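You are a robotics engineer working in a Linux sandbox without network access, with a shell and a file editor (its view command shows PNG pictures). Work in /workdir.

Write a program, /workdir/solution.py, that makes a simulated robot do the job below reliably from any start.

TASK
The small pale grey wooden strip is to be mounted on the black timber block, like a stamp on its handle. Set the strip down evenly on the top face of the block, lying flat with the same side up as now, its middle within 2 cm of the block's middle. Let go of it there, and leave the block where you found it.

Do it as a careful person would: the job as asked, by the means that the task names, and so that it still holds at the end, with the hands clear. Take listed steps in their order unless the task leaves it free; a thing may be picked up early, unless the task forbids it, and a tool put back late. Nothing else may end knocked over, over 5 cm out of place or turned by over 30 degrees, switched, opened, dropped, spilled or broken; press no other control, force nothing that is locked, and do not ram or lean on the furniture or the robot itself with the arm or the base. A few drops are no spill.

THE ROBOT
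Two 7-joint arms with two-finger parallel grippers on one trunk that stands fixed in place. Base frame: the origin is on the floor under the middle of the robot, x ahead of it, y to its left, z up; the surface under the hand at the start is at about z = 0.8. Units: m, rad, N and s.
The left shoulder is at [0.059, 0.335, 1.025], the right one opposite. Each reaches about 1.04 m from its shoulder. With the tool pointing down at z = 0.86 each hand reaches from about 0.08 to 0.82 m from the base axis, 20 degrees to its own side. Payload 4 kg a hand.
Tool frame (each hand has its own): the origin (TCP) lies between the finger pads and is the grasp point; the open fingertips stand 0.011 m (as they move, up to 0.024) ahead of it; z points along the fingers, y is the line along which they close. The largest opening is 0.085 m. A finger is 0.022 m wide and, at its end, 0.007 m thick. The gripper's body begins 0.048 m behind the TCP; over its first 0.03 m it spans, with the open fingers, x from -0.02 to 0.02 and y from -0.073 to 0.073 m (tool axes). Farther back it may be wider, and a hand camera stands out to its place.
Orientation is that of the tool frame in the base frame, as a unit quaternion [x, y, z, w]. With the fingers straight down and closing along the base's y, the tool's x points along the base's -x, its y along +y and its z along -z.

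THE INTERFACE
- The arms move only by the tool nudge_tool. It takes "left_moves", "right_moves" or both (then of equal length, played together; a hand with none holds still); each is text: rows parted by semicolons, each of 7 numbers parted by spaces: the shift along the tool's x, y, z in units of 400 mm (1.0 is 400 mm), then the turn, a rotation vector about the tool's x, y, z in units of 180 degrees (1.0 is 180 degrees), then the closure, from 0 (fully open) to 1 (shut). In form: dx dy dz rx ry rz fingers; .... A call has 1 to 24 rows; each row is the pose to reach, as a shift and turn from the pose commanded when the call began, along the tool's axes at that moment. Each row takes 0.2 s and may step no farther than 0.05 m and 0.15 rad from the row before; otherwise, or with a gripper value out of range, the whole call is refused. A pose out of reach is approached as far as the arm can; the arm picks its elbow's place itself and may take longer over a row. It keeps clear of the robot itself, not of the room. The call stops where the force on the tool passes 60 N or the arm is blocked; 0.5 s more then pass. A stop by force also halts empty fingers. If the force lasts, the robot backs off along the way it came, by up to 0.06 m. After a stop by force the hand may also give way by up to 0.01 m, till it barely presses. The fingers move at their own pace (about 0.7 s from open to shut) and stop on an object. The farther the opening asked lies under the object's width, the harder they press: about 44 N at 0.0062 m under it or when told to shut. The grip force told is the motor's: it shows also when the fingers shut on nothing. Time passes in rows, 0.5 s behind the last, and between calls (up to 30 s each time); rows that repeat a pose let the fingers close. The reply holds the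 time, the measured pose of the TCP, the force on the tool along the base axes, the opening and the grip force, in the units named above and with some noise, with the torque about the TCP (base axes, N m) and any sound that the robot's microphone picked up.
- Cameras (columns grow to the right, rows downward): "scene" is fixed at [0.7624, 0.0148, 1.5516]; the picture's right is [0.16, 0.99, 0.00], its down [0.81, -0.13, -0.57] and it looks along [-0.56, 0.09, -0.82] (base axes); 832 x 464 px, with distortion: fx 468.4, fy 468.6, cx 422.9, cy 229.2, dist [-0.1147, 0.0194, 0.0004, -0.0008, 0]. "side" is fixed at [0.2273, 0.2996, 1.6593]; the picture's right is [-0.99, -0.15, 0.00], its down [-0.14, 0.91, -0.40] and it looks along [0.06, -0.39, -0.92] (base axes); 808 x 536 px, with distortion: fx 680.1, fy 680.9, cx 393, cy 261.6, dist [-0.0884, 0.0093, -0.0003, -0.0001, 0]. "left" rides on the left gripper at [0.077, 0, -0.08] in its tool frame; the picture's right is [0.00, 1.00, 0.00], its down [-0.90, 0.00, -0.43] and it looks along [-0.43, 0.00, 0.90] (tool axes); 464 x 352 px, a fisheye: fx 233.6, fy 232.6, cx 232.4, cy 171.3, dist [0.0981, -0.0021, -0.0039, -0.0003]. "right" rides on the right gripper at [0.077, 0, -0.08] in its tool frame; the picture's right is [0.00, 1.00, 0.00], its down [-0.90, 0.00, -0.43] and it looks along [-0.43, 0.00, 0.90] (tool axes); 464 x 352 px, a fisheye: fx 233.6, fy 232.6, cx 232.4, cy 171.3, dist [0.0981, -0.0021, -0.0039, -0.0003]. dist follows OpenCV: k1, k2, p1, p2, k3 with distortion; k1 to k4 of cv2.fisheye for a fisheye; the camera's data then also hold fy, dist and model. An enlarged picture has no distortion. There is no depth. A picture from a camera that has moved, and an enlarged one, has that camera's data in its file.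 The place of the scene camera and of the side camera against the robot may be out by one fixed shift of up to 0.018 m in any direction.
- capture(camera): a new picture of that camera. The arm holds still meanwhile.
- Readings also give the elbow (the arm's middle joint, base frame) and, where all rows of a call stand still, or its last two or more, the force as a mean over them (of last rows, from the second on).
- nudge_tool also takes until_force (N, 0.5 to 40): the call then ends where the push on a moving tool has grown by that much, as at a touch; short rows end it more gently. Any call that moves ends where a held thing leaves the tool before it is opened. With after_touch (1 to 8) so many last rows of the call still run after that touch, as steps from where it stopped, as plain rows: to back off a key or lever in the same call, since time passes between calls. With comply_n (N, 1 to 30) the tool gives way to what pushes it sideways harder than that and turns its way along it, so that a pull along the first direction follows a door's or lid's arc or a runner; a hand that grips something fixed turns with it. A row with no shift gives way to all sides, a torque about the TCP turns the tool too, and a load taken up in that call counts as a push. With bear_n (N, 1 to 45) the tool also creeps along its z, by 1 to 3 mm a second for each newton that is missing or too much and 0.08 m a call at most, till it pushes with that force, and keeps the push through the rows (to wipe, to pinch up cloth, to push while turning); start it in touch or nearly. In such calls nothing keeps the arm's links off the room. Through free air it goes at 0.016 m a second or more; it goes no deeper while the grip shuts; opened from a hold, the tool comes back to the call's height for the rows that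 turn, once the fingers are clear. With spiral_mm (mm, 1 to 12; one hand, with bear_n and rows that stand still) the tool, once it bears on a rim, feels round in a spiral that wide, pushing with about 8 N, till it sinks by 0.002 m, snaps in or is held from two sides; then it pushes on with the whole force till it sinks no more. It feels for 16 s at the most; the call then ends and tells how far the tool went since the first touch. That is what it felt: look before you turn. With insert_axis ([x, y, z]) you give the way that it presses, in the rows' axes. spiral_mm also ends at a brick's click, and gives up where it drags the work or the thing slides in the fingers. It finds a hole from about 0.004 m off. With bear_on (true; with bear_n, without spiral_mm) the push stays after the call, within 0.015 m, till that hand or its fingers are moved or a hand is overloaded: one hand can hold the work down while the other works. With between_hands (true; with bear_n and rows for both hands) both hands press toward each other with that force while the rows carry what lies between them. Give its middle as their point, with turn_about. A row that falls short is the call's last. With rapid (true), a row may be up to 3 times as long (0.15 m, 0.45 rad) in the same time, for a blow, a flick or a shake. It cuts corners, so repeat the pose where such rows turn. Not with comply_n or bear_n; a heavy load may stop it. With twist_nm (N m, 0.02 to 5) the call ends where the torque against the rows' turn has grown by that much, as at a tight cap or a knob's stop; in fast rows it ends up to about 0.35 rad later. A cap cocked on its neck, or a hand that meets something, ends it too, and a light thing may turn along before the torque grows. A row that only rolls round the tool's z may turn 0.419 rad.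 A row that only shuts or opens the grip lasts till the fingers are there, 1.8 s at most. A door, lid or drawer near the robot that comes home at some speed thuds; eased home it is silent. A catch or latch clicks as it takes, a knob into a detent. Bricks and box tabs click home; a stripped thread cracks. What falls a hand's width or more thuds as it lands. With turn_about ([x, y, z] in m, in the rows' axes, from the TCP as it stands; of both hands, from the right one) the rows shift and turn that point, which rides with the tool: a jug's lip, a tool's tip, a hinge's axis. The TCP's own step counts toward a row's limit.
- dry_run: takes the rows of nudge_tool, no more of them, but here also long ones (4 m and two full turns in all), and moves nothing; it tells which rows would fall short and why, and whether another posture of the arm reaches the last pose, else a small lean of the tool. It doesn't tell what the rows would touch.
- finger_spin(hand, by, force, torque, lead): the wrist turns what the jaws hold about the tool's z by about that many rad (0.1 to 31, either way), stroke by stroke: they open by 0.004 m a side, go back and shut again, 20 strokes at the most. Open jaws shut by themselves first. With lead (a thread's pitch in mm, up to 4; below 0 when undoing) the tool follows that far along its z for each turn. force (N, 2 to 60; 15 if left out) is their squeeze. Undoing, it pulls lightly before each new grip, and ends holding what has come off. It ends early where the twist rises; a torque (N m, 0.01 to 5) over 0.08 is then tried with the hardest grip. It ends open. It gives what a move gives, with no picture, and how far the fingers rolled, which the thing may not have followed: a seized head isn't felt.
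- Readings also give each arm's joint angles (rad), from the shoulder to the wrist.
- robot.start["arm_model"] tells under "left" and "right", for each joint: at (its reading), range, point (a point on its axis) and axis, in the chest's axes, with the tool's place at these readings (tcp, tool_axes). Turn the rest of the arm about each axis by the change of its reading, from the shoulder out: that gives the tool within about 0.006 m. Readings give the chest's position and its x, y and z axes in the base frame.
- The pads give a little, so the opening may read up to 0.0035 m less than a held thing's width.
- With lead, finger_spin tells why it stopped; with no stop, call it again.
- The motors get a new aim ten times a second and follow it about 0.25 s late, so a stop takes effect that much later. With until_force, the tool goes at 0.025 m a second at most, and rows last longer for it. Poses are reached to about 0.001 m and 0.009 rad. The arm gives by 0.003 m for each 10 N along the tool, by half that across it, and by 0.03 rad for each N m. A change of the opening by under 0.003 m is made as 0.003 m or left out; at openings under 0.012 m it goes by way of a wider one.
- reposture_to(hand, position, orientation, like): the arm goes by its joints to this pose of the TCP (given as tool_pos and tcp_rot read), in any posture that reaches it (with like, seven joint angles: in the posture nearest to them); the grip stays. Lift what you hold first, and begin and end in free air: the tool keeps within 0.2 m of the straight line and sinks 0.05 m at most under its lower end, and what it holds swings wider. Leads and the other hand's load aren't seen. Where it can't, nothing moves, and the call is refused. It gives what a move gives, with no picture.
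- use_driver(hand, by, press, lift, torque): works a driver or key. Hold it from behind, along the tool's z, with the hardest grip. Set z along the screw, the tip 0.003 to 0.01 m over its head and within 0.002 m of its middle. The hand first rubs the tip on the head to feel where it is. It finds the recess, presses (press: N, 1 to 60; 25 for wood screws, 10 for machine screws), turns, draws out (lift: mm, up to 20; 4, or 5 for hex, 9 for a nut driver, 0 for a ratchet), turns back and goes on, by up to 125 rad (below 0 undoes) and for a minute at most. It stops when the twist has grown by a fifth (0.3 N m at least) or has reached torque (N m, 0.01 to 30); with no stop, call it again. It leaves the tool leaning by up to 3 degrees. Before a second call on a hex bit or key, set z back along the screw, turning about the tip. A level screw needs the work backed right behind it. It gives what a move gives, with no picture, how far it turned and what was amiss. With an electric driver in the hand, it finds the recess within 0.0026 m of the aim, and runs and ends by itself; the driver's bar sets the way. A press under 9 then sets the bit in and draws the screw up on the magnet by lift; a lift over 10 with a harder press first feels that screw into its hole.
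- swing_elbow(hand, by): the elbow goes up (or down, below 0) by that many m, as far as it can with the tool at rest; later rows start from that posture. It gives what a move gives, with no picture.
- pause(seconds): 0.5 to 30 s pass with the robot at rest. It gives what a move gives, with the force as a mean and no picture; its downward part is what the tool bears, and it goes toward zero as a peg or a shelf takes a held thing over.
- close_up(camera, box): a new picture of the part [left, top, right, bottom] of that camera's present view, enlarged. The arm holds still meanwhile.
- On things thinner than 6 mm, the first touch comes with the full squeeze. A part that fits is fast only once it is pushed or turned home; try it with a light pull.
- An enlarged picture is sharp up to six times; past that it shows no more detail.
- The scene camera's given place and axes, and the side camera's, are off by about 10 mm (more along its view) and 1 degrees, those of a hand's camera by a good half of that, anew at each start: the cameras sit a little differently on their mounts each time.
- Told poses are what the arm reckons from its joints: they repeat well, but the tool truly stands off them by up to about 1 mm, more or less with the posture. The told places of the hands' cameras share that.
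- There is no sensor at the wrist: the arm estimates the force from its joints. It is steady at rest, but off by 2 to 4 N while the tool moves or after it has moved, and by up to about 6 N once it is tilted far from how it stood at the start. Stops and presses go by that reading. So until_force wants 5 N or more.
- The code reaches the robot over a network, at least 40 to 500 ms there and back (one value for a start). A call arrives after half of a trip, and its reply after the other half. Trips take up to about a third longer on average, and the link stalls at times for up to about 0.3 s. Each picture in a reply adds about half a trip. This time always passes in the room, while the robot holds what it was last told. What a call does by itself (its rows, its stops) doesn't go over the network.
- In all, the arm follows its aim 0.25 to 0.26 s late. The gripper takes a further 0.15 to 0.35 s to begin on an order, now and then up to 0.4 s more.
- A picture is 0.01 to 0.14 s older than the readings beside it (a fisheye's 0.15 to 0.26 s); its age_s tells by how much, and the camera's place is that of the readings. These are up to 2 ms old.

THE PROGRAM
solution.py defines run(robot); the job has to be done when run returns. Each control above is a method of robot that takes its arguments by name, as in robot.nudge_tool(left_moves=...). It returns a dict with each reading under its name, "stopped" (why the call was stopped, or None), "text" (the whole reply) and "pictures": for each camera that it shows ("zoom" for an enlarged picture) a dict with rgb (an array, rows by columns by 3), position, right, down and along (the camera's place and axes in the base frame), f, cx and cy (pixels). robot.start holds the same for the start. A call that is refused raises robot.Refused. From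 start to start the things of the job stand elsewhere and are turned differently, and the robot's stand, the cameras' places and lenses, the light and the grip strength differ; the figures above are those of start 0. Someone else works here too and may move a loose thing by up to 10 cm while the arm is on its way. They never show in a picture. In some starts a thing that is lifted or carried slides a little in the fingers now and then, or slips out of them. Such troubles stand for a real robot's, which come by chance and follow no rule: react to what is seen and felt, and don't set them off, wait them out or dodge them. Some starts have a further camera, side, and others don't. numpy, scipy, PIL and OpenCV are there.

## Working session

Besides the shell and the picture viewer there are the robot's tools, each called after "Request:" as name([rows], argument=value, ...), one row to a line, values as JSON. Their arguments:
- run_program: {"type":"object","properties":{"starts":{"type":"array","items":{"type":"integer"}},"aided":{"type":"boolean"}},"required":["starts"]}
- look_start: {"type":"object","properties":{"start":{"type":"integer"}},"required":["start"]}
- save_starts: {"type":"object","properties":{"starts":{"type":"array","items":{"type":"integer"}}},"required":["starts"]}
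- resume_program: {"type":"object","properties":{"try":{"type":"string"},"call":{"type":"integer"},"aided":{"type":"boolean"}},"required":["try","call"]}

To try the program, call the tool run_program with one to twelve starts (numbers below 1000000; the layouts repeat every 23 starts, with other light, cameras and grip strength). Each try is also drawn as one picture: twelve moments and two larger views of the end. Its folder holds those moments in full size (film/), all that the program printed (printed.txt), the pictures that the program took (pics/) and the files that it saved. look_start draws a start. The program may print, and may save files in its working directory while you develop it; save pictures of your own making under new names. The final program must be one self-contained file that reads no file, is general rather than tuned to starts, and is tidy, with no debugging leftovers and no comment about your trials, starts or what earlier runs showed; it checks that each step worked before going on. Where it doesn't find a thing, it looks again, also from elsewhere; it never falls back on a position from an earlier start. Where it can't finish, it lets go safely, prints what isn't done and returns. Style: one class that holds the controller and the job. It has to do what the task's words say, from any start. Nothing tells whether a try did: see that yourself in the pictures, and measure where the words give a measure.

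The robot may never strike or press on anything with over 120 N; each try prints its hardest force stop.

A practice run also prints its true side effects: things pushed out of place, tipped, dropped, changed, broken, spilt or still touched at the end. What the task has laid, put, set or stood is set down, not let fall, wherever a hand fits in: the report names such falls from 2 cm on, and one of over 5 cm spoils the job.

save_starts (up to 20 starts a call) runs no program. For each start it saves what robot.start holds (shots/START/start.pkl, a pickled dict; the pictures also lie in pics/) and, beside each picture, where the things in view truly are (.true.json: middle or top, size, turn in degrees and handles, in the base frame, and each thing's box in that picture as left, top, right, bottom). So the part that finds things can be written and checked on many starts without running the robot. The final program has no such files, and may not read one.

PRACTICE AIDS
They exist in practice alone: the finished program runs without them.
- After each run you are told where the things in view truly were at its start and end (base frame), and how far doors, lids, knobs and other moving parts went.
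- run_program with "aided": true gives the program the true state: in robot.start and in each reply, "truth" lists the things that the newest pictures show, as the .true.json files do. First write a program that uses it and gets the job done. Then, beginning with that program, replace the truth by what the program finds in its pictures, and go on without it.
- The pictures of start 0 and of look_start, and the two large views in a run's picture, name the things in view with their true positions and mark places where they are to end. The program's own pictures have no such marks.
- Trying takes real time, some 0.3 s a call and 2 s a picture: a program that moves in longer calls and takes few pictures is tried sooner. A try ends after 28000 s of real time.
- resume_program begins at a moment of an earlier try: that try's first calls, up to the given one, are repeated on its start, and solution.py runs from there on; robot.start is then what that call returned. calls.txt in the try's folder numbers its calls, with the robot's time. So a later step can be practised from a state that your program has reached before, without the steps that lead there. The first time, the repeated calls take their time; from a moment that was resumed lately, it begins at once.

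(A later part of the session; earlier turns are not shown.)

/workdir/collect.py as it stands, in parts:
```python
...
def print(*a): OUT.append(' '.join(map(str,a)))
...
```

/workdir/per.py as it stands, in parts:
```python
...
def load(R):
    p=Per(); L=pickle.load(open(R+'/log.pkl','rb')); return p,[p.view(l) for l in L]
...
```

Request:
run_program(starts=[25,27,29,30,31,32,33,35,37,16,19,21], aided=true)

```text
start 25: the program ran to its end; ended at 72 s after 41 calls; force stops 0; side effects: none; picture: runs/007_start25/film.png
truly, at the start (base frame, m): wooden packer middle [0.302, 0.245, 0.808], turned 90.0 degrees; timber offcut middle [0.356, -0.133, 0.818], turned -10.0 degrees; gauge coupler second cam lever middle [0.51, 0.393, 0.818], turned to 0.0 degrees (shut 0.0, open 125.0); test valve lever middle [0.466, 0.465, 0.845], turned to 0.0 degrees (shut 0.0, open 90.0); gauge coupler middle [0.482, 0.44, 0.827], turned -177.0 degrees; gauge coupler first cam lever middle [0.459, 0.391, 0.818], turned to 0.0 degrees (shut 0.0, open 125.0); spare clamp screw middle [0.56, 0.496, 0.809], turned to 0.0 degrees (shut 0.0, open 720.0); spare clamp screw middle [0.607, 0.479, 0.809], turned to 0.0 degrees (shut 0.0, open 720.0); hose clamp middle [0.621, 0.467, 0.809], turned 100.0 degrees; hose clamp middle [0.572, 0.51, 0.809], turned -170.0 degrees; clamp tray middle [0.6, 0.515, 0.815], turned 90.0 degrees; strainer bowl middle [0.728, 0.455, 0.875], turned 90.0 degrees; nut driver middle [0.478, 0.172, 0.816], turned 94.0 degrees; strainer hose clamp screw middle [0.737, 0.364, 0.842], turned to 630.0 degrees (shut 0.0, open 720.0); pump outlet clamp screw middle [0.584, -0.006, 0.855], turned to 630.0 degrees (shut 0.0, open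 720.0); hose clamp middle [0.621, 0.557, 0.809], turned -70.0 degrees
truly, at the end (base frame, m): wooden packer middle [0.356, -0.133, 0.844], turned 68.0 degrees; timber offcut middle [0.356, -0.133, 0.818], turned -10.0 degrees; pump outlet clamp screw middle [0.584, -0.006, 0.855], turned to 630.0 degrees (shut 0.0, open 720.0); nut driver middle [0.478, 0.172, 0.816], turned 94.0 degrees; outlet hose middle [0.697, -0.102, 0.85]; pump wire middle [0.691, -0.132, 0.824]
truly, parts that move: gauge coupler second cam lever turns from 0 (shut) to 125 (open) degrees: 0 at the start, 0 to 0 on the way, 0 at the end; test valve lever turns from 0 (shut) to 90 (open) degrees: 0 at the start, 0 to 0 on the way, 0 at the end; gauge coupler first cam lever turns from 0 (shut) to 125 (open) degrees: 0 at the start, 0 to 0 on the way, 0 at the end; spare clamp screw turns from 0 (shut) to 720 (open) degrees: 0 at the start, 0 to 0 on the way, 0 at the end; spare clamp screw turns from 0 (shut) to 720 (open) degrees: 0 at the start, 0 to 0 on the way, 0 at the end; strainer hose clamp screw turns from 0 (shut) to 720 (open) degrees: 630 at the start, 630 to 630 on the way, 630 at the end; pump outlet clamp screw turns from 0 (shut) to 720 (open) degrees: 630 at the start, 630 to 630 on the way, 630 at the end; dust cap first cam lever turns from 0 (shut) to 125 (open) degrees: -0 at the start, -0 to -0 on the way, -0 at the end

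start 27: the program ran to its end; ended at 54 s after 34 calls; force stops 0; side effects: none; picture: runs/007_start27/film.png
truly, at the start (base frame, m): wooden packer middle [0.235, 0.028, 0.808], turned 90.0 degrees; timber offcut middle [0.529, -0.064, 0.818], turned 54.0 degrees; nut driver middle [0.478, 0.172, 0.816], turned 94.0 degrees; gauge coupler first cam lever middle [0.459, 0.391, 0.818], turned to 0.0 degrees (shut 0.0, open 125.0); gauge coupler second cam lever middle [0.51, 0.393, 0.818], turned to 0.0 degrees (shut 0.0, open 125.0); outlet hose middle [0.697, -0.102, 0.85]; pump wire middle [0.691, -0.132, 0.824]; pump inlet clamp screw middle [0.745, 0.052, 0.843], turned to 630.0 degrees (shut 0.0, open 720.0); gauge coupler middle [0.482, 0.44, 0.827], turned -177.0 degrees; test valve lever middle [0.466, 0.465, 0.845], turned to 0.0 degrees (shut 0.0, open 90.0); inlet hose middle [0.753, 0.208, 0.819]
truly, at the end (base frame, m): wooden packer middle [0.528, -0.064, 0.844], turned -48.0 degrees; timber offcut middle [0.529, -0.064, 0.818], turned 54.0 degrees; pump outlet clamp screw middle [0.584, -0.006, 0.855], turned to 630.0 degrees (shut 0.0, open 720.0); outlet hose middle [0.697, -0.102, 0.85]; pump wire middle [0.691, -0.132, 0.824]; nut driver middle [0.478, 0.172, 0.816], turned 94.0 degrees; pump inlet clamp screw middle [0.745, 0.052, 0.843], turned to 630.0 degrees (shut 0.0, open 720.0); inlet hose middle [0.753, 0.208, 0.819]; rear clamp screw middle [0.831, -0.14, 0.83], turned to 0.0 degrees (shut 0.0, open 1980.0); cam adapter middle [0.853, -0.158, 0.818], turned 85.0 degrees; gauge coupler first cam lever middle [0.459, 0.391, 0.818], turned to 0.0 degrees (shut 0.0, open 125.0); gauge coupler second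 cam lever middle [0.51, 0.393, 0.818], turned to 0.0 degrees (shut 0.0, open 125.0)
truly, parts that move: gauge coupler first cam lever turns from 0 (shut) to 125 (open) degrees: 0 at the start, 0 to 0 on the way, 0 at the end; gauge coupler second cam lever turns from 0 (shut) to 125 (open) degrees: 0 at the start, 0 to 0 on the way, 0 at the end; pump inlet clamp screw turns from 0 (shut) to 720 (open) degrees: 630 at the start, 630 to 630 on the way, 630 at the end; test valve lever turns from 0 (shut) to 90 (open) degrees: 0 at the start, 0 to 0 on the way, 0 at the end; pump outlet clamp screw turns from 0 (shut) to 720 (open) degrees: 630 at the start, 630 to 630 on the way, 630 at the end; rear clamp screw turns from 0 (shut) to 1980 (open) degrees: 0 at the start, 0 to 0 on the way, 0 at the end; strainer hose clamp screw turns from 0 (shut) to 720 (open) degrees: 630 at the start, 630 to 630 on the way, 630 at the end

start 29: the program ran to its end; ended at 49 s after 33 calls; force stops 0; side effects: none; picture: runs/007_start29/film.png
truly, at the start (base frame, m): wooden packer middle [0.414, 0.061, 0.808], turned 90.0 degrees; timber offcut middle [0.494, -0.048, 0.818], turned -139.0 degrees; nut driver middle [0.528, 0.172, 0.816], turned 94.0 degrees; gauge coupler first cam lever middle [0.509, 0.391, 0.818], turned to 0.0 degrees (shut 0.0, open 125.0); gauge coupler second cam lever middle [0.56, 0.393, 0.818], turned to 0.0 degrees (shut 0.0, open 125.0); gauge coupler middle [0.532, 0.44, 0.827], turned -177.0 degrees; test valve lever middle [0.516, 0.465, 0.845], turned to 0.0 degrees (shut 0.0, open 90.0); pump outlet clamp screw middle [0.634, -0.006, 0.855], turned to 630.0 degrees (shut 0.0, open 720.0); hose clamp middle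 [0.671, 0.467, 0.809], turned 100.0 degrees; hose clamp middle [0.622, 0.51, 0.809], turned -170.0 degrees; clamp tray middle [0.65, 0.515, 0.815], turned 90.0 degrees; outlet hose middle [0.747, -0.102, 0.85]; strainer bowl middle [0.778, 0.455, 0.875], turned 90.0 degrees; dust cap first cam lever middle [0.549, 0.589, 0.818], turned to -0.0 degrees (shut 0.0, open 125.0); inlet hose middle [0.803, 0.208, 0.819]; dust cap second cam lever middle [0.499, 0.598, 0.818], turned to -0.0 degrees (shut 0.0, open 125.0)
truly, at the end (base frame, m): wooden packer middle [0.495, -0.048, 0.844], turned 118.0 degrees; timber offcut middle [0.494, -0.048, 0.818], turned -139.0 degrees; pump outlet clamp screw middle [0.634, -0.006, 0.855], turned to 630.0 degrees (shut 0.0, open 720.0); nut driver middle [0.528, 0.172, 0.816], turned 94.0 degrees; outlet hose middle [0.747, -0.102, 0.85]; pump wire middle [0.741, -0.132, 0.824]; pump inlet clamp screw middle [0.795, 0.052, 0.843], turned to 630.0 degrees (shut 0.0, open 720.0); gauge coupler first cam lever middle [0.509, 0.391, 0.818], turned to 0.0 degrees (shut 0.0, open 125.0); gauge coupler second cam lever middle [0.56, 0.393, 0.818], turned to 0.0 degrees (shut 0.0, open 125.0); inlet hose middle [0.803, 0.208, 0.819]
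truly, parts that move: gauge coupler first cam lever turns from 0 (shut) to 125 (open) degrees: 0 at the start, 0 to 0 on the way, 0 at the end; gauge coupler second cam lever turns from 0 (shut) to 125 (open) degrees: 0 at the start, 0 to 0 on the way, 0 at the end; test valve lever turns from 0 (shut) to 90 (open) degrees: 0 at the start, 0 to 0 on the way, 0 at the end; pump outlet clamp screw turns from 0 (shut) to 720 (open) degrees: 630 at the start, 630 to 630 on the way, 630 at the end; dust cap first cam lever turns from 0 (shut) to 125 (open) degrees: -0 at the start, -0 to -0 on the way, -0 at the end; dust cap second cam lever turns from 0 (shut) to 125 (open) degrees: -0 at the start, -0 to -0 on the way, -0 at the end; pump inlet clamp screw turns from 0 (shut) to 720 (open) degrees: 630 at the start, 630 to 630 on the way, 630 at the end; gauge needle turns from 0 (shut) to 270 (open) degrees: 0 at the start, 0 to 0 on the way, 0 at the end

start 30: the program ran to its end; ended at 69 s after 38 calls; force stops 0; side effects: none; picture: runs/007_start30/film.png
truly, at the start (base frame, m): wooden packer middle [0.267, 0.207, 0.808], turned 90.0 degrees; timber offcut middle [0.431, -0.133, 0.818], turned -16.0 degrees; test valve lever middle [0.466, 0.415, 0.845], turned to 0.0 degrees (shut 0.0, open 90.0); gauge coupler second cam lever middle [0.51, 0.343, 0.818], turned to 0.0 degrees (shut 0.0, open 125.0); gauge coupler middle [0.482, 0.39, 0.827], turned -177.0 degrees; gauge coupler first cam lever middle [0.459, 0.341, 0.818], turned to 0.0 degrees (shut 0.0, open 125.0); hose clamp middle [0.572, 0.46, 0.809], turned -170.0 degrees; spare clamp screw middle [0.607, 0.429, 0.809], turned to 0.0 degrees (shut 0.0, open 720.0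); hose clamp middle [0.621, 0.417, 0.809], turned 100.0 degrees; clamp tray middle [0.6, 0.465, 0.815], turned 90.0 degrees; nut driver middle [0.478, 0.122, 0.816], turned 94.0 degrees; pump outlet clamp screw middle [0.584, -0.056, 0.855], turned to 630.0 degrees (shut 0.0, open 720.0); dust cap first cam lever middle [0.499, 0.539, 0.818], turned to -0.0 degrees (shut 0.0, open 125.0); strainer bowl middle [0.728, 0.405, 0.875], turned 90.0 degrees; dust cap second cam lever middle [0.449, 0.548, 0.818], turned to -0.0 degrees (shut 0.0, open 125.0); dust cap middle [0.475, 0.551, 0.818], turned -10.0 degrees
truly, at the end (base frame, m): wooden packer middle [0.43, -0.133, 0.844], turned 62.0 degrees; timber offcut middle [0.431, -0.133, 0.818], turned -16.0 degrees; pump outlet clamp screw middle [0.584, -0.056, 0.855], turned to 630.0 degrees (shut 0.0, open 720.0); nut driver middle [0.478, 0.122, 0.816], turned 94.0 degrees; outlet hose middle [0.697, -0.152, 0.85]; pump wire middle [0.691, -0.182, 0.824]
truly, parts that move: test valve lever turns from 0 (shut) to 90 (open) degrees: 0 at the start, 0 to 0 on the way, 0 at the end; gauge coupler second cam lever turns from 0 (shut) to 125 (open) degrees: 0 at the start, 0 to 0 on the way, 0 at the end; gauge coupler first cam lever turns from 0 (shut) to 125 (open) degrees: 0 at the start, 0 to 0 on the way, 0 at the end; spare clamp screw turns from 0 (shut) to 720 (open) degrees: 0 at the start, 0 to 0 on the way, 0 at the end; pump outlet clamp screw turns from 0 (shut) to 720 (open) degrees: 630 at the start, 630 to 630 on the way, 630 at the end; dust cap first cam lever turns from 0 (shut) to 125 (open) degrees: -0 at the start, -0 to -0 on the way, -0 at the end; dust cap second cam lever turns from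 0 (shut) to 125 (open) degrees: -0 at the start, -0 to -0 on the way, -0 at the end; strainer hose clamp screw turns from 0 (shut) to 720 (open) degrees: 630 at the start, 630 to 630 on the way, 630 at the end

start 31: the program ran to its end; ended at 47 s after 33 calls; force stops 0; side effects: none; picture: runs/007_start31/film.png
truly, at the start (base frame, m): wooden packer middle [0.369, -0.032, 0.808], turned 90.0 degrees; timber offcut middle [0.531, -0.005, 0.818], turned 23.0 degrees; nut driver middle [0.528, 0.172, 0.816], turned 94.0 degrees; pump outlet clamp screw middle [0.634, -0.006, 0.855], turned to 630.0 degrees (shut 0.0, open 720.0); gauge coupler first cam lever middle [0.509, 0.391, 0.818], turned to 0.0 degrees (shut 0.0, open 125.0); gauge coupler second cam lever middle [0.56, 0.393, 0.818], turned to 0.0 degrees (shut 0.0, open 125.0); gauge needle middle [0.533, 0.419, 0.855], turned to 0.0 degrees (shut 0.0, open 270.0); gauge coupler middle [0.532, 0.44, 0.827], turned -177.0 degrees; inlet hose middle [0.803, 0.208, 0.819]; test valve lever middle [0.516, 0.465, 0.845], turned to 0.0 degrees (shut 0.0, open 90.0); outlet hose middle [0.747, -0.102, 0.85]; pump wire middle [0.741, -0.132, 0.824]; hose clamp middle [0.671, 0.467, 0.809], turned 100.0 degrees; spare clamp screw middle [0.657, 0.479, 0.809], turned to 0.0 degrees (shut 0.0, open 720.0); spare clamp screw middle [0.61, 0.496, 0.809], turned to 0.0 degrees (shut 0.0, open 720.0); strainer bowl middle [0.778, 0.455, 0.875], turned 90.0 degrees
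truly, at the end (base frame, m): wooden packer middle [0.531, -0.005, 0.844], turned 101.0 degrees; timber offcut middle [0.531, -0.005, 0.818], turned 23.0 degrees; pump outlet clamp screw middle [0.634, -0.006, 0.855], turned to 630.0 degrees (shut 0.0, open 720.0); nut driver middle [0.528, 0.172, 0.816], turned 94.0 degrees; outlet hose middle [0.747, -0.102, 0.85]; pump wire middle [0.741, -0.132, 0.824]; pump inlet clamp screw middle [0.795, 0.052, 0.843], turned to 630.0 degrees (shut 0.0, open 720.0); gauge coupler first cam lever middle [0.509, 0.391, 0.818], turned to 0.0 degrees (shut 0.0, open 125.0); inlet hose middle [0.803, 0.208, 0.819]; gauge coupler second cam lever middle [0.56, 0.393, 0.818], turned to 0.0 degrees (shut 0.0, open 125.0); gauge needle middle [0.533, 0.419, 0.855], turned to 0.0 degrees (shut 0.0, open 270.0); gauge coupler middle [0.532, 0.44, 0.827], turned -177.0 degrees; test valve lever middle [0.516, 0.465, 0.845], turned to 0.0 degrees (shut 0.0, open 90.0)
truly, parts that move: pump outlet clamp screw turns from 0 (shut) to 720 (open) degrees: 630 at the start, 630 to 630 on the way, 630 at the end; gauge coupler first cam lever turns from 0 (shut) to 125 (open) degrees: 0 at the start, 0 to 0 on the way, 0 at the end; gauge coupler second cam lever turns from 0 (shut) to 125 (open) degrees: 0 at the start, 0 to 0 on the way, 0 at the end; gauge needle turns from 0 (shut) to 270 (open) degrees: 0 at the start, 0 to 0 on the way, 0 at the end; test valve lever turns from 0 (shut) to 90 (open) degrees: 0 at the start, 0 to 0 on the way, 0 at the end; spare clamp screw turns from 0 (shut) to 720 (open) degrees: 0 at the start, 0 to 0 on the way, 0 at the end; spare clamp screw turns from 0 (shut) to 720 (open) degrees: 0 at the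 start, 0 to 0 on the way, 0 at the end; pump inlet clamp screw turns from 0 (shut) to 720 (open) degrees: 630 at the start, 630 to 630 on the way, 630 at the end

start 32: the program ran to its end; ended at 55 s after 38 calls; force stops 0; side effects: none; picture: runs/007_start32/film.png
truly, at the start (base frame, m): wooden packer middle [0.282, 0.107, 0.808], turned 90.0 degrees; timber offcut middle [0.404, -0.055, 0.818], turned 152.0 degrees; nut driver middle [0.478, 0.172, 0.816], turned 94.0 degrees; gauge coupler first cam lever middle [0.459, 0.391, 0.818], turned to 0.0 degrees (shut 0.0, open 125.0); gauge coupler second cam lever middle [0.51, 0.393, 0.818], turned to 0.0 degrees (shut 0.0, open 125.0); gauge coupler middle [0.482, 0.44, 0.827], turned -177.0 degrees; test valve lever middle [0.466, 0.465, 0.845], turned to 0.0 degrees (shut 0.0, open 90.0); outlet hose middle [0.697, -0.102, 0.85]; strainer hose clamp screw middle [0.737, 0.365, 0.842], turned to 630.0 degrees (shut 0.0, open 720.0); spare clamp screw middle [0.56, 0.496, 0.809], turned to 0.0 degrees (shut 0.0, open 720.0); spare clamp screw middle [0.607, 0.479, 0.809], turned to 0.0 degrees (shut 0.0, open 720.0); hose clamp middle [0.621, 0.467, 0.809], turned 100.0 degrees; pump wire middle [0.691, -0.132, 0.824]; strainer bowl middle [0.728, 0.455, 0.875], turned 90.0 degrees; hose clamp middle [0.572, 0.511, 0.809], turned -170.0 degrees; inlet hose middle [0.753, 0.208, 0.819]
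truly, at the end (base frame, m): wooden packer middle [0.404, -0.055, 0.844], turned 50.0 degrees; timber offcut middle [0.404, -0.055, 0.818], turned 152.0 degrees; pump outlet clamp screw middle [0.584, -0.006, 0.855], turned to 630.0 degrees (shut 0.0, open 720.0); nut driver middle [0.478, 0.172, 0.816], turned 94.0 degrees; outlet hose middle [0.697, -0.102, 0.85]; pump wire middle [0.691, -0.132, 0.824]; gauge coupler first cam lever middle [0.459, 0.391, 0.818], turned to 0.0 degrees (shut 0.0, open 125.0); gauge coupler second cam lever middle [0.51, 0.393, 0.818], turned to 0.0 degrees (shut 0.0, open 125.0)
truly, parts that move: gauge coupler first cam lever turns from 0 (shut) to 125 (open) degrees: 0 at the start, 0 to 0 on the way, 0 at the end; gauge coupler second cam lever turns from 0 (shut) to 125 (open) degrees: 0 at the start, 0 to 0 on the way, 0 at the end; test valve lever turns from 0 (shut) to 90 (open) degrees: 0 at the start, 0 to 0 on the way, 0 at the end; strainer hose clamp screw turns from 0 (shut) to 720 (open) degrees: 630 at the start, 630 to 630 on the way, 630 at the end; spare clamp screw turns from 0 (shut) to 720 (open) degrees: 0 at the start, 0 to 0 on the way, 0 at the end; spare clamp screw turns from 0 (shut) to 720 (open) degrees: 0 at the start, 0 to 0 on the way, 0 at the end; dust cap first cam lever turns from 0 (shut) to 125 (open) degrees: -0 at the start, -0 to -0 on the way, -0 at the end; pump outlet clamp screw turns from 0 (shut) to 720 (open) degrees: 630 at the start, 630 to 630 on the way, 630 at the end

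start 33: the program ran to its end; ended at 45 s after 33 calls; force stops 0; side effects: none; picture: runs/007_start33/film.png
truly, at the start (base frame, m): wooden packer middle [0.381, 0.135, 0.808], turned 90.0 degrees; timber offcut middle [0.454, -0.101, 0.818], turned 108.0 degrees; nut driver middle [0.478, 0.122, 0.816], turned 94.0 degrees; gauge coupler first cam lever middle [0.459, 0.341, 0.818], turned to 0.0 degrees (shut 0.0, open 125.0); gauge coupler second cam lever middle [0.51, 0.343, 0.818], turned to 0.0 degrees (shut 0.0, open 125.0); gauge coupler middle [0.482, 0.39, 0.827], turned -177.0 degrees; test valve lever middle [0.466, 0.415, 0.845], turned to 0.0 degrees (shut 0.0, open 90.0); pump outlet clamp screw middle [0.584, -0.056, 0.855], turned to 630.0 degrees (shut 0.0, open 720.0); spare clamp screw middle [0.56, 0.446, 0.809], turned to 0.0 degrees (shut 0.0, open 720.0); spare clamp screw middle [0.607, 0.429, 0.809], turned to 0.0 degrees (shut 0.0, open 720.0); hose clamp middle [0.621, 0.417, 0.809], turned 100.0 degrees; strainer bowl middle [0.728, 0.405, 0.875], turned 90.0 degrees; hose clamp middle [0.572, 0.461, 0.809], turned -170.0 degrees; clamp tray middle [0.6, 0.465, 0.815], turned 90.0 degrees; inlet hose middle [0.753, 0.158, 0.819]; dust cap first cam lever middle [0.498, 0.539, 0.818], turned to -0.0 degrees (shut 0.0, open 125.0)
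truly, at the end (base frame, m): wooden packer middle [0.454, -0.101, 0.844], turned 6.0 degrees; timber offcut middle [0.454, -0.101, 0.818], turned 108.0 degrees; pump outlet clamp screw middle [0.584, -0.056, 0.855], turned to 630.0 degrees (shut 0.0, open 720.0); nut driver middle [0.478, 0.122, 0.816], turned 94.0 degrees; outlet hose middle [0.697, -0.152, 0.85]; pump wire middle [0.691, -0.182, 0.824]; gauge coupler first cam lever middle [0.459, 0.341, 0.818], turned to 0.0 degrees (shut 0.0, open 125.0); inlet hose middle [0.753, 0.158, 0.819]; gauge coupler second cam lever middle [0.51, 0.343, 0.818], turned to 0.0 degrees (shut 0.0, open 125.0)
truly, parts that move: gauge coupler first cam lever turns from 0 (shut) to 125 (open) degrees: 0 at the start, 0 to 0 on the way, 0 at the end; gauge coupler second cam lever turns from 0 (shut) to 125 (open) degrees: 0 at the start, 0 to 0 on the way, 0 at the end; test valve lever turns from 0 (shut) to 90 (open) degrees: 0 at the start, 0 to 0 on the way, 0 at the end; pump outlet clamp screw turns from 0 (shut) to 720 (open) degrees: 630 at the start, 630 to 630 on the way, 630 at the end; spare clamp screw turns from 0 (shut) to 720 (open) degrees: 0 at the start, 0 to 0 on the way, 0 at the end; spare clamp screw turns from 0 (shut) to 720 (open) degrees: 0 at the start, 0 to 0 on the way, 0 at the end; dust cap first cam lever turns from 0 (shut) to 125 (open) degrees: -0 at the start, -0 to -0 on the way, -0 at the end; spare clamp screw turns from 0 (shut) to 720 (open) degrees: 0 at the start, 0 to 0 on the way, 0 at the end

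start 35: the program ran to its end; ended at 61 s after 38 calls; force stops 0; side effects: none; picture: runs/007_start35/film.png
truly, at the start (base frame, m): wooden packer middle [0.293, 0.04, 0.808], turned 90.0 degrees; timber offcut middle [0.503, -0.046, 0.818], turned 20.0 degrees; nut driver middle [0.478, 0.172, 0.816], turned 94.0 degrees; pump outlet clamp screw middle [0.584, -0.006, 0.855], turned to 630.0 degrees (shut 0.0, open 720.0); gauge coupler first cam lever middle [0.459, 0.391, 0.818], turned to 0.0 degrees (shut 0.0, open 125.0); gauge coupler second cam lever middle [0.51, 0.393, 0.818], turned to 0.0 degrees (shut 0.0, open 125.0); gauge coupler middle [0.482, 0.44, 0.827], turned -177.0 degrees; outlet hose middle [0.697, -0.102, 0.85]; pump wire middle [0.691, -0.132, 0.824]; test valve lever middle [0.466, 0.465, 0.845], turned to 0.0 degrees (shut 0.0, open 90.0); inlet hose middle [0.753, 0.208, 0.819]
truly, at the end (base frame, m): wooden packer middle [0.505, -0.046, 0.844], turned 98.0 degrees; timber offcut middle [0.503, -0.046, 0.818], turned 20.0 degrees; pump outlet clamp screw middle [0.584, -0.006, 0.855], turned to 630.0 degrees (shut 0.0, open 720.0); nut driver middle [0.478, 0.172, 0.816], turned 94.0 degrees; outlet hose middle [0.697, -0.102, 0.85]; pump wire middle [0.691, -0.132, 0.824]; pump inlet clamp screw middle [0.745, 0.052, 0.843], turned to 630.0 degrees (shut 0.0, open 720.0); inlet hose middle [0.753, 0.208, 0.819]; gauge coupler first cam lever middle [0.459, 0.391, 0.818], turned to 0.0 degrees (shut 0.0, open 125.0); gauge coupler second cam lever middle [0.51, 0.393, 0.818], turned to 0.0 degrees (shut 0.0, open 125.0); gauge needle middle [0.483, 0.419, 0.855], turned to 0.0 degrees (shut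 0.0, open 270.0); cam adapter middle [0.853, -0.158, 0.818], turned 85.0 degrees
truly, parts that move: pump outlet clamp screw turns from 0 (shut) to 720 (open) degrees: 630 at the start, 630 to 630 on the way, 630 at the end; gauge coupler first cam lever turns from 0 (shut) to 125 (open) degrees: 0 at the start, 0 to 0 on the way, 0 at the end; gauge coupler second cam lever turns from 0 (shut) to 125 (open) degrees: 0 at the start, 0 to 0 on the way, 0 at the end; test valve lever turns from 0 (shut) to 90 (open) degrees: 0 at the start, 0 to 0 on the way, 0 at the end; pump inlet clamp screw turns from 0 (shut) to 720 (open) degrees: 630 at the start, 630 to 630 on the way, 630 at the end; rear clamp screw turns from 0 (shut) to 1980 (open) degrees: 0 at the start, 0 to 0 on the way, 0 at the end; gauge needle turns from 0 (shut) to 270 (open) degrees: 0 at the start, 0 to 0 on the way, 0 at the end; strainer hose clamp screw turns from 0 (shut) to 720 (open) degrees: 630 at the start, 630 to 630 on the way, 630 at the end

start 37: the program ran to its end; ended at 47 s after 33 calls; force stops 0; side effects: none; picture: runs/007_start37/film.png
truly, at the start (base frame, m): wooden packer middle [0.324, -0.046, 0.808], turned 90.0 degrees; timber offcut middle [0.402, -0.112, 0.818], turned -8.0 degrees; pump outlet clamp screw middle [0.584, -0.006, 0.855], turned to 630.0 degrees (shut 0.0, open 720.0); nut driver middle [0.478, 0.172, 0.816], turned 94.0 degrees; outlet hose middle [0.697, -0.102, 0.85]; inlet hose middle [0.753, 0.208, 0.819]; pump wire middle [0.691, -0.132, 0.824]; gauge coupler second cam lever middle [0.51, 0.393, 0.818], turned to 0.0 degrees (shut 0.0, open 125.0); gauge coupler first cam lever middle [0.459, 0.391,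 0.818], turned to 0.0 degrees (shut 0.0, open 125.0); gauge needle middle [0.483, 0.419, 0.855], turned to 0.0 degrees (shut 0.0, open 270.0); strainer hose clamp screw middle [0.737, 0.364, 0.842], turned to 630.0 degrees (shut 0.0, open 720.0); gauge coupler middle [0.482, 0.44, 0.827], turned -177.0 degrees; test valve lever middle [0.466, 0.465, 0.845], turned to 0.0 degrees (shut 0.0, open 90.0); cam adapter middle [0.853, -0.158, 0.818], turned 85.0 degrees; strainer bowl middle [0.728, 0.455, 0.875], turned 90.0 degrees
truly, at the end (base frame, m): wooden packer middle [0.402, -0.113, 0.844], turned 70.0 degrees; timber offcut middle [0.402, -0.112, 0.818], turned -8.0 degrees; pump outlet clamp screw middle [0.584, -0.006, 0.855], turned to 630.0 degrees (shut 0.0, open 720.0); nut driver middle [0.478, 0.172, 0.816], turned 94.0 degrees; outlet hose middle [0.697, -0.102, 0.85]; pump wire middle [0.691, -0.132, 0.824]
truly, parts that move: pump outlet clamp screw turns from 0 (shut) to 720 (open) degrees: 630 at the start, 630 to 630 on the way, 630 at the end; gauge coupler second cam lever turns from 0 (shut) to 125 (open) degrees: 0 at the start, 0 to 0 on the way, 0 at the end; gauge coupler first cam lever turns from 0 (shut) to 125 (open) degrees: 0 at the start, 0 to 0 on the way, 0 at the end; gauge needle turns from 0 (shut) to 270 (open) degrees: 0 at the start, 0 to 0 on the way, 0 at the end; strainer hose clamp screw turns from 0 (shut) to 720 (open) degrees: 630 at the start, 630 to 630 on the way, 630 at the end; test valve lever turns from 0 (shut) to 90 (open) degrees: 0 at the start, 0 to 0 on the way, 0 at the end; pump inlet clamp screw turns from 0 (shut) to 720 (open) degrees: 630 at the start, 630 to 630 on the way, 630 at the end

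start 16: the program ran to its end; ended at 60 s after 35 calls; force stops 0; side effects: none; picture: runs/007_start16/film.png
truly, at the start (base frame, m): wooden packer middle [0.411, 0.09, 0.808], turned 90.0 degrees; timber offcut middle [0.516, -0.025, 0.818], turned 82.0 degrees; nut driver middle [0.528, 0.222, 0.816], turned 94.0 degrees; gauge coupler first cam lever middle [0.509, 0.441, 0.818], turned to 0.0 degrees (shut 0.0, open 125.0); gauge coupler second cam lever middle [0.56, 0.443, 0.818], turned to 0.0 degrees (shut 0.0, open 125.0); gauge coupler middle [0.532, 0.49, 0.827], turned -177.0 degrees; test valve lever middle [0.516, 0.515, 0.845], turned to 0.0 degrees (shut 0.0, open 90.0); spare clamp screw middle [0.657, 0.529, 0.809], turned to 0.0 degrees (shut 0.0, open 720.0); hose clamp middle [0.671, 0.517, 0.809], turned 100.0 degrees; hose clamp middle [0.622, 0.561, 0.809], turned -170.0 degrees; strainer hose clamp screw middle [0.787, 0.415, 0.842], turned to 630.0 degrees (shut 0.0, open 720.0); clamp tray middle [0.65, 0.565, 0.815], turned 90.0 degrees; strainer bowl middle [0.778, 0.505, 0.875], turned 90.0 degrees; pump outlet clamp screw middle [0.634, 0.044, 0.855], turned to 630.0 degrees (shut 0.0, open 720.0); inlet hose middle [0.803, 0.258, 0.819]; dust cap first cam lever middle [0.548, 0.639, 0.818], turned to -0.0 degrees (shut 0.0, open 125.0)
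truly, at the end (base frame, m): wooden packer middle [0.516, -0.025, 0.844], turned -20.0 degrees; timber offcut middle [0.516, -0.025, 0.818], turned 82.0 degrees; pump outlet clamp screw middle [0.634, 0.044, 0.855], turned to 630.0 degrees (shut 0.0, open 720.0); nut driver middle [0.528, 0.222, 0.816], turned 94.0 degrees; outlet hose middle [0.747, -0.052, 0.85]; pump wire middle [0.741, -0.082, 0.824]; inlet hose middle [0.803, 0.258, 0.819]; rear clamp screw middle [0.881, -0.09, 0.83], turned to 0.0 degrees (shut 0.0, open 1980.0)
truly, parts that move: gauge coupler first cam lever turns from 0 (shut) to 125 (open) degrees: 0 at the start, 0 to 0 on the way, 0 at the end; gauge coupler second cam lever turns from 0 (shut) to 125 (open) degrees: 0 at the start, 0 to 0 on the way, 0 at the end; test valve lever turns from 0 (shut) to 90 (open) degrees: 0 at the start, 0 to 0 on the way, 0 at the end; spare clamp screw turns from 0 (shut) to 720 (open) degrees: 0 at the start, 0 to 0 on the way, 0 at the end; strainer hose clamp screw turns from 0 (shut) to 720 (open) degrees: 630 at the start, 630 to 630 on the way, 630 at the end; pump outlet clamp screw turns from 0 (shut) to 720 (open) degrees: 630 at the start, 630 to 630 on the way, 630 at the end; dust cap first cam lever turns from 0 (shut) to 125 (open) degrees: -0 at the start, -0 to -0 on the way, -0 at the end; pump inlet clamp screw turns from 0 (shut) to 720 (open) degrees: 630 at the start, 630 to 630 on the way, 630 at the end

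start 19: the program ran to its end; ended at 53 s after 34 calls; force stops 0; side effects: none; picture: runs/007_start19/film.png
truly, at the start (base frame, m): wooden packer middle [0.28, 0.053, 0.808], turned 90.0 degrees; timber offcut middle [0.468, -0.064, 0.818], turned 49.0 degrees; nut driver middle [0.478, 0.172, 0.816], turned 94.0 degrees; pump outlet clamp screw middle [0.584, -0.006, 0.855], turned to 630.0 degrees (shut 0.0, open 720.0); gauge coupler first cam lever middle [0.459, 0.391, 0.818], turned to 0.0 degrees (shut 0.0, open 125.0); gauge coupler second cam lever middle [0.51, 0.393, 0.818], turned to 0.0 degrees (shut 0.0, open 125.0); gauge coupler middle [0.482, 0.44, 0.827], turned -177.0 degrees; test valve lever middle [0.466, 0.465, 0.845], turned to 0.0 degrees (shut 0.0, open 90.0); outlet hose middle [0.697, -0.102, 0.85]; pump wire middle [0.691, -0.132, 0.824]; inlet hose middle [0.753, 0.208, 0.819]; strainer hose clamp screw middle [0.737, 0.365, 0.842], turned to 630.0 degrees (shut 0.0, open 720.0); spare clamp screw middle [0.56, 0.496, 0.809], turned to 0.0 degrees (shut 0.0, open 720.0); spare clamp screw middle [0.607, 0.479, 0.809], turned to 0.0 degrees (shut 0.0, open 720.0); hose clamp middle [0.621, 0.467, 0.809], turned 100.0 degrees
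truly, at the end (base frame, m): wooden packer middle [0.467, -0.064, 0.844], turned -53.0 degrees; timber offcut middle [0.468, -0.064, 0.818], turned 49.0 degrees; pump outlet clamp screw middle [0.584, -0.006, 0.855], turned to 630.0 degrees (shut 0.0, open 720.0); nut driver middle [0.478, 0.172, 0.816], turned 94.0 degrees; outlet hose middle [0.697, -0.102, 0.85]; pump wire middle [0.691, -0.132, 0.824]; inlet hose middle [0.753, 0.208, 0.819]; gauge coupler first cam lever middle [0.459, 0.391, 0.818], turned to 0.0 degrees (shut 0.0, open 125.0); rear clamp screw middle [0.831, -0.14, 0.83], turned to 0.0 degrees (shut 0.0, open 1980.0); gauge coupler second cam lever middle [0.51, 0.393, 0.818], turned to 0.0 degrees (shut 0.0, open 125.0)
truly, parts that move: pump outlet clamp screw turns from 0 (shut) to 720 (open) degrees: 630 at the start, 630 to 630 on the way, 630 at the end; gauge coupler first cam lever turns from 0 (shut) to 125 (open) degrees: 0 at the start, 0 to 0 on the way, 0 at the end; gauge coupler second cam lever turns from 0 (shut) to 125 (open) degrees: 0 at the start, 0 to 0 on the way, 0 at the end; test valve lever turns from 0 (shut) to 90 (open) degrees: 0 at the start, 0 to 0 on the way, 0 at the end; strainer hose clamp screw turns from 0 (shut) to 720 (open) degrees: 630 at the start, 630 to 630 on the way, 630 at the end; spare clamp screw turns from 0 (shut) to 720 (open) degrees: 0 at the start, 0 to 0 on the way, 0 at the end; spare clamp screw turns from 0 (shut) to 720 (open) degrees: 0 at the start, 0 to 0 on the way, 0 at the end; pump inlet clamp screw turns from 0 (shut) to 720 (open) degrees: 630 at the start, 630 to 630 on the way, 630 at the end

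start 21: the program ran to its end; ended at 66 s after 39 calls; force stops 0; side effects: none; picture: runs/007_start21/film.png
truly, at the start (base frame, m): wooden packer middle [0.253, 0.086, 0.808], turned 90.0 degrees; timber offcut middle [0.558, 0.123, 0.818], turned -81.0 degrees; pump outlet clamp screw middle [0.584, -0.006, 0.855], turned to 630.0 degrees (shut 0.0, open 720.0); gauge needle middle [0.483, 0.419, 0.855], turned to 0.0 degrees (shut 0.0, open 270.0); test valve lever middle [0.466, 0.465, 0.845], turned to 0.0 degrees (shut 0.0, open 90.0); outlet hose middle [0.697, -0.102, 0.85]; gauge coupler middle [0.482, 0.44, 0.827], turned -177.0 degrees; pump wire middle [0.691, -0.132, 0.824]; gauge coupler second cam lever middle [0.51, 0.393, 0.818], turned to 0.0 degrees (shut 0.0, open 125.0); gauge coupler first cam lever middle [0.459, 0.391, 0.818], turned to 0.0 degrees (shut 0.0, open 125.0); spare clamp screw middle [0.56, 0.496, 0.809], turned to 0.0 degrees (shut 0.0, open 720.0); hose clamp middle [0.572, 0.51, 0.809], turned -170.0 degrees; spare clamp screw middle [0.607, 0.479, 0.809], turned to 0.0 degrees (shut 0.0, open 720.0); dust cap first cam lever middle [0.499, 0.589, 0.818], turned to -0.0 degrees (shut 0.0, open 125.0); clamp tray middle [0.6, 0.515, 0.815], turned 90.0 degrees; hose clamp middle [0.621, 0.467, 0.809], turned 100.0 degrees
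truly, at the end (base frame, m): wooden packer middle [0.558, 0.122, 0.844], turned -3.0 degrees; timber offcut middle [0.558, 0.123, 0.818], turned -81.0 degrees; nut driver middle [0.478, 0.172, 0.816], turned 94.0 degrees; pump outlet clamp screw middle [0.584, -0.006, 0.855], turned to 630.0 degrees (shut 0.0, open 720.0); gauge coupler second cam lever middle [0.51, 0.393, 0.818], turned to 0.0 degrees (shut 0.0, open 125.0); gauge coupler first cam lever middle [0.459, 0.391, 0.818], turned to 0.0 degrees (shut 0.0, open 125.0); pump inlet clamp screw middle [0.745, 0.052, 0.843], turned to 630.0 degrees (shut 0.0, open 720.0); gauge needle middle [0.483, 0.419, 0.855], turned to 0.0 degrees (shut 0.0, open 270.0); inlet hose middle [0.753, 0.208, 0.819]; gauge coupler middle [0.482, 0.44, 0.827], turned -177.0 degrees; outlet hose middle [0.697, -0.102, 0.85]; test valve lever middle [0.466, 0.465, 0.845], turned to 0.0 degrees (shut 0.0, open 90.0); strainer hose clamp screw middle [0.737, 0.364, 0.842], turned to 630.0 degrees (shut 0.0, open 720.0); pump wire middle [0.691, -0.132, 0.824]; hose clamp middle [0.621, 0.467, 0.809], turned 100.0 degrees; spare clamp screw middle [0.607, 0.479, 0.809], turned to 0.0 degrees (shut 0.0, open 720.0)
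truly, parts that move: pump outlet clamp screw turns from 0 (shut) to 720 (open) degrees: 630 at the start, 630 to 630 on the way, 630 at the end; gauge needle turns from 0 (shut) to 270 (open) degrees: 0 at the start, 0 to 0 on the way, 0 at the end; test valve lever turns from 0 (shut) to 90 (open) degrees: 0 at the start, 0 to 0 on the way, 0 at the end; gauge coupler second cam lever turns from 0 (shut) to 125 (open) degrees: 0 at the start, 0 to 0 on the way, 0 at the end; gauge coupler first cam lever turns from 0 (shut) to 125 (open) degrees: 0 at the start, 0 to 0 on the way, 0 at the end; spare clamp screw turns from 0 (shut) to 720 (open) degrees: 0 at the start, 0 to 0 on the way, 0 at the end; spare clamp screw turns from 0 (shut) to 720 (open) degrees: 0 at the start, 0 to 0 on the way, 0 at the end; dust cap first cam lever turns from 0 (shut) to 125 (open) degrees: -0 at the start, -0 to -0 on the way, -0 at the end
```

```bash
cd /workdir && cat > events.py <<'E'
import sys,glob,pickle,numpy as np
for R in sorted(glob.glob('runs/'+sys.argv[1]+'*')):
    L=pickle.load(open(R+'/log.pkl','rb')); prev={}; ev=[]
    for l in L:
        T={t['name']:t for t in l['truth']}
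        for n in ('wooden packer','timber offcut'):
            if n in T:
                c=np.array(T[n]['centre'])
                if n in prev and np.linalg.norm(c-prev[n])>.003 and (n[0]=='t' or l['tag'][0] in 'VBS'): ev.append(f"{l['tag']}:{n[:4]} moved {np.round((c-prev[n])*1e3)}")
                prev[n]=c
        if l['tag'] in('G1','H1','H2','H3') and 'wooden packer' in T:
            from scipy.spatial.transform import Rotation as Rot
            d=(np.array(T['wooden packer']['centre'])-l['last']['left_tool_pos'])@Rot.from_quat(l['last']['left_tcp_rot']).as_matrix()
            ev.append(f"{l['tag']}{np.round(d*1e3).astype(int)}t{T['wooden packer']['tilt']}")
    txt=open(R+'/log.txt').read()
    print(R[5:],[l[5:30] for l in txt.split('\n') if l.startswith('plan')][-1:],'NOPATH'*('NO PATH' in txt),'short'*('short' in txt),' '.join(ev))
E
python events.py 007
```

```text
007_start16 ['2.1999999999999997 0 0 [ ']   G1[ 0 -1 19]t0 H1[ 0  0 19]t0 H2[ 0  0 19]t0 H3[-1  0 19]t0
007_start19 ['2.8600000000000003 0 0 [ ']   G1[ 0  0 20]t0 H1[ 1  0 20]t0 H2[ 1  1 19]t0 H3[ 1  0 19]t1
007_start21 ['1.84 0 0 [ 11. -81.]']   S3:wood moved [96. 10.  0.] G1[ 0  0 19]t0 H1[ 0  0 19]t0 H2[ 1  0 19]t0 H3[ 0  0 19]t0
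007_start25 ['5.873464944418634 0 10 [ ']   S3:wood moved [ 92. -14.   0.] G1[ 0  0 21]t0 H1[-1  0 21]t1 H2[-1  0 22]t1 H3[-1  0 22]t1
007_start27 ['2.7600000000000002 0 0 [ ']   G1[ 1  0 19]t0 H1[ 0  0 19]t1 H2[ 0  0 19]t0 H3[ 0  0 19]t0
007_start29 ['2.8934649444186347 0 0 [1']   G1[ 1 -1 19]t1 H1[ 1  0 19]t0 H2[ 1  0 19]t0 H3[ 1  0 19]t0
007_start30 ['1.7534649444186345 0 0 [ ']   S3:wood moved [-20. -91.   0.] G1[ 0  0 19]t0 H1[ 0  0 19]t0 H2[ 0  0 19]t0 H3[-1  0 19]t0
007_start31 ['2.5334649444186343 0 0 [1']   G1[-1  0 20]t0 H1[-1  0 20]t0 H2[ 0  0 20]t0 H3[ 0  0 20]t0
007_start32 ['1.3934649444186344 0 0 [ ']   S3:wood moved [22. 91.  0.] G1[-1  0 20]t0 H1[-1  0 20]t1 H2[-1  0 19]t1 H3[-1  0 19]t0
007_start33 ['1.6800000000000002 0 0 [ ']   G1[ 0  0 19]t1 H1[ 0  0 19]t0 H2[-1  0 19]t0 H3[ 0  1 19]t0
007_start35 ['2.3534649444186346 0 0 [ ']   S3:wood moved [-39. -90.   0.] G1[ 1  0 20]t0 H1[ 1  0 21]t0 H2[ 1  0 21]t0 H3[ 2  0 20]t0
007_start37 ['3.9134649444186342 0 5 [1']   G1[ 0  0 20]t0 H1[ 0 -1 20]t0 H2[ 0  0 19]t0 H3[-1 -1 20]t0
```

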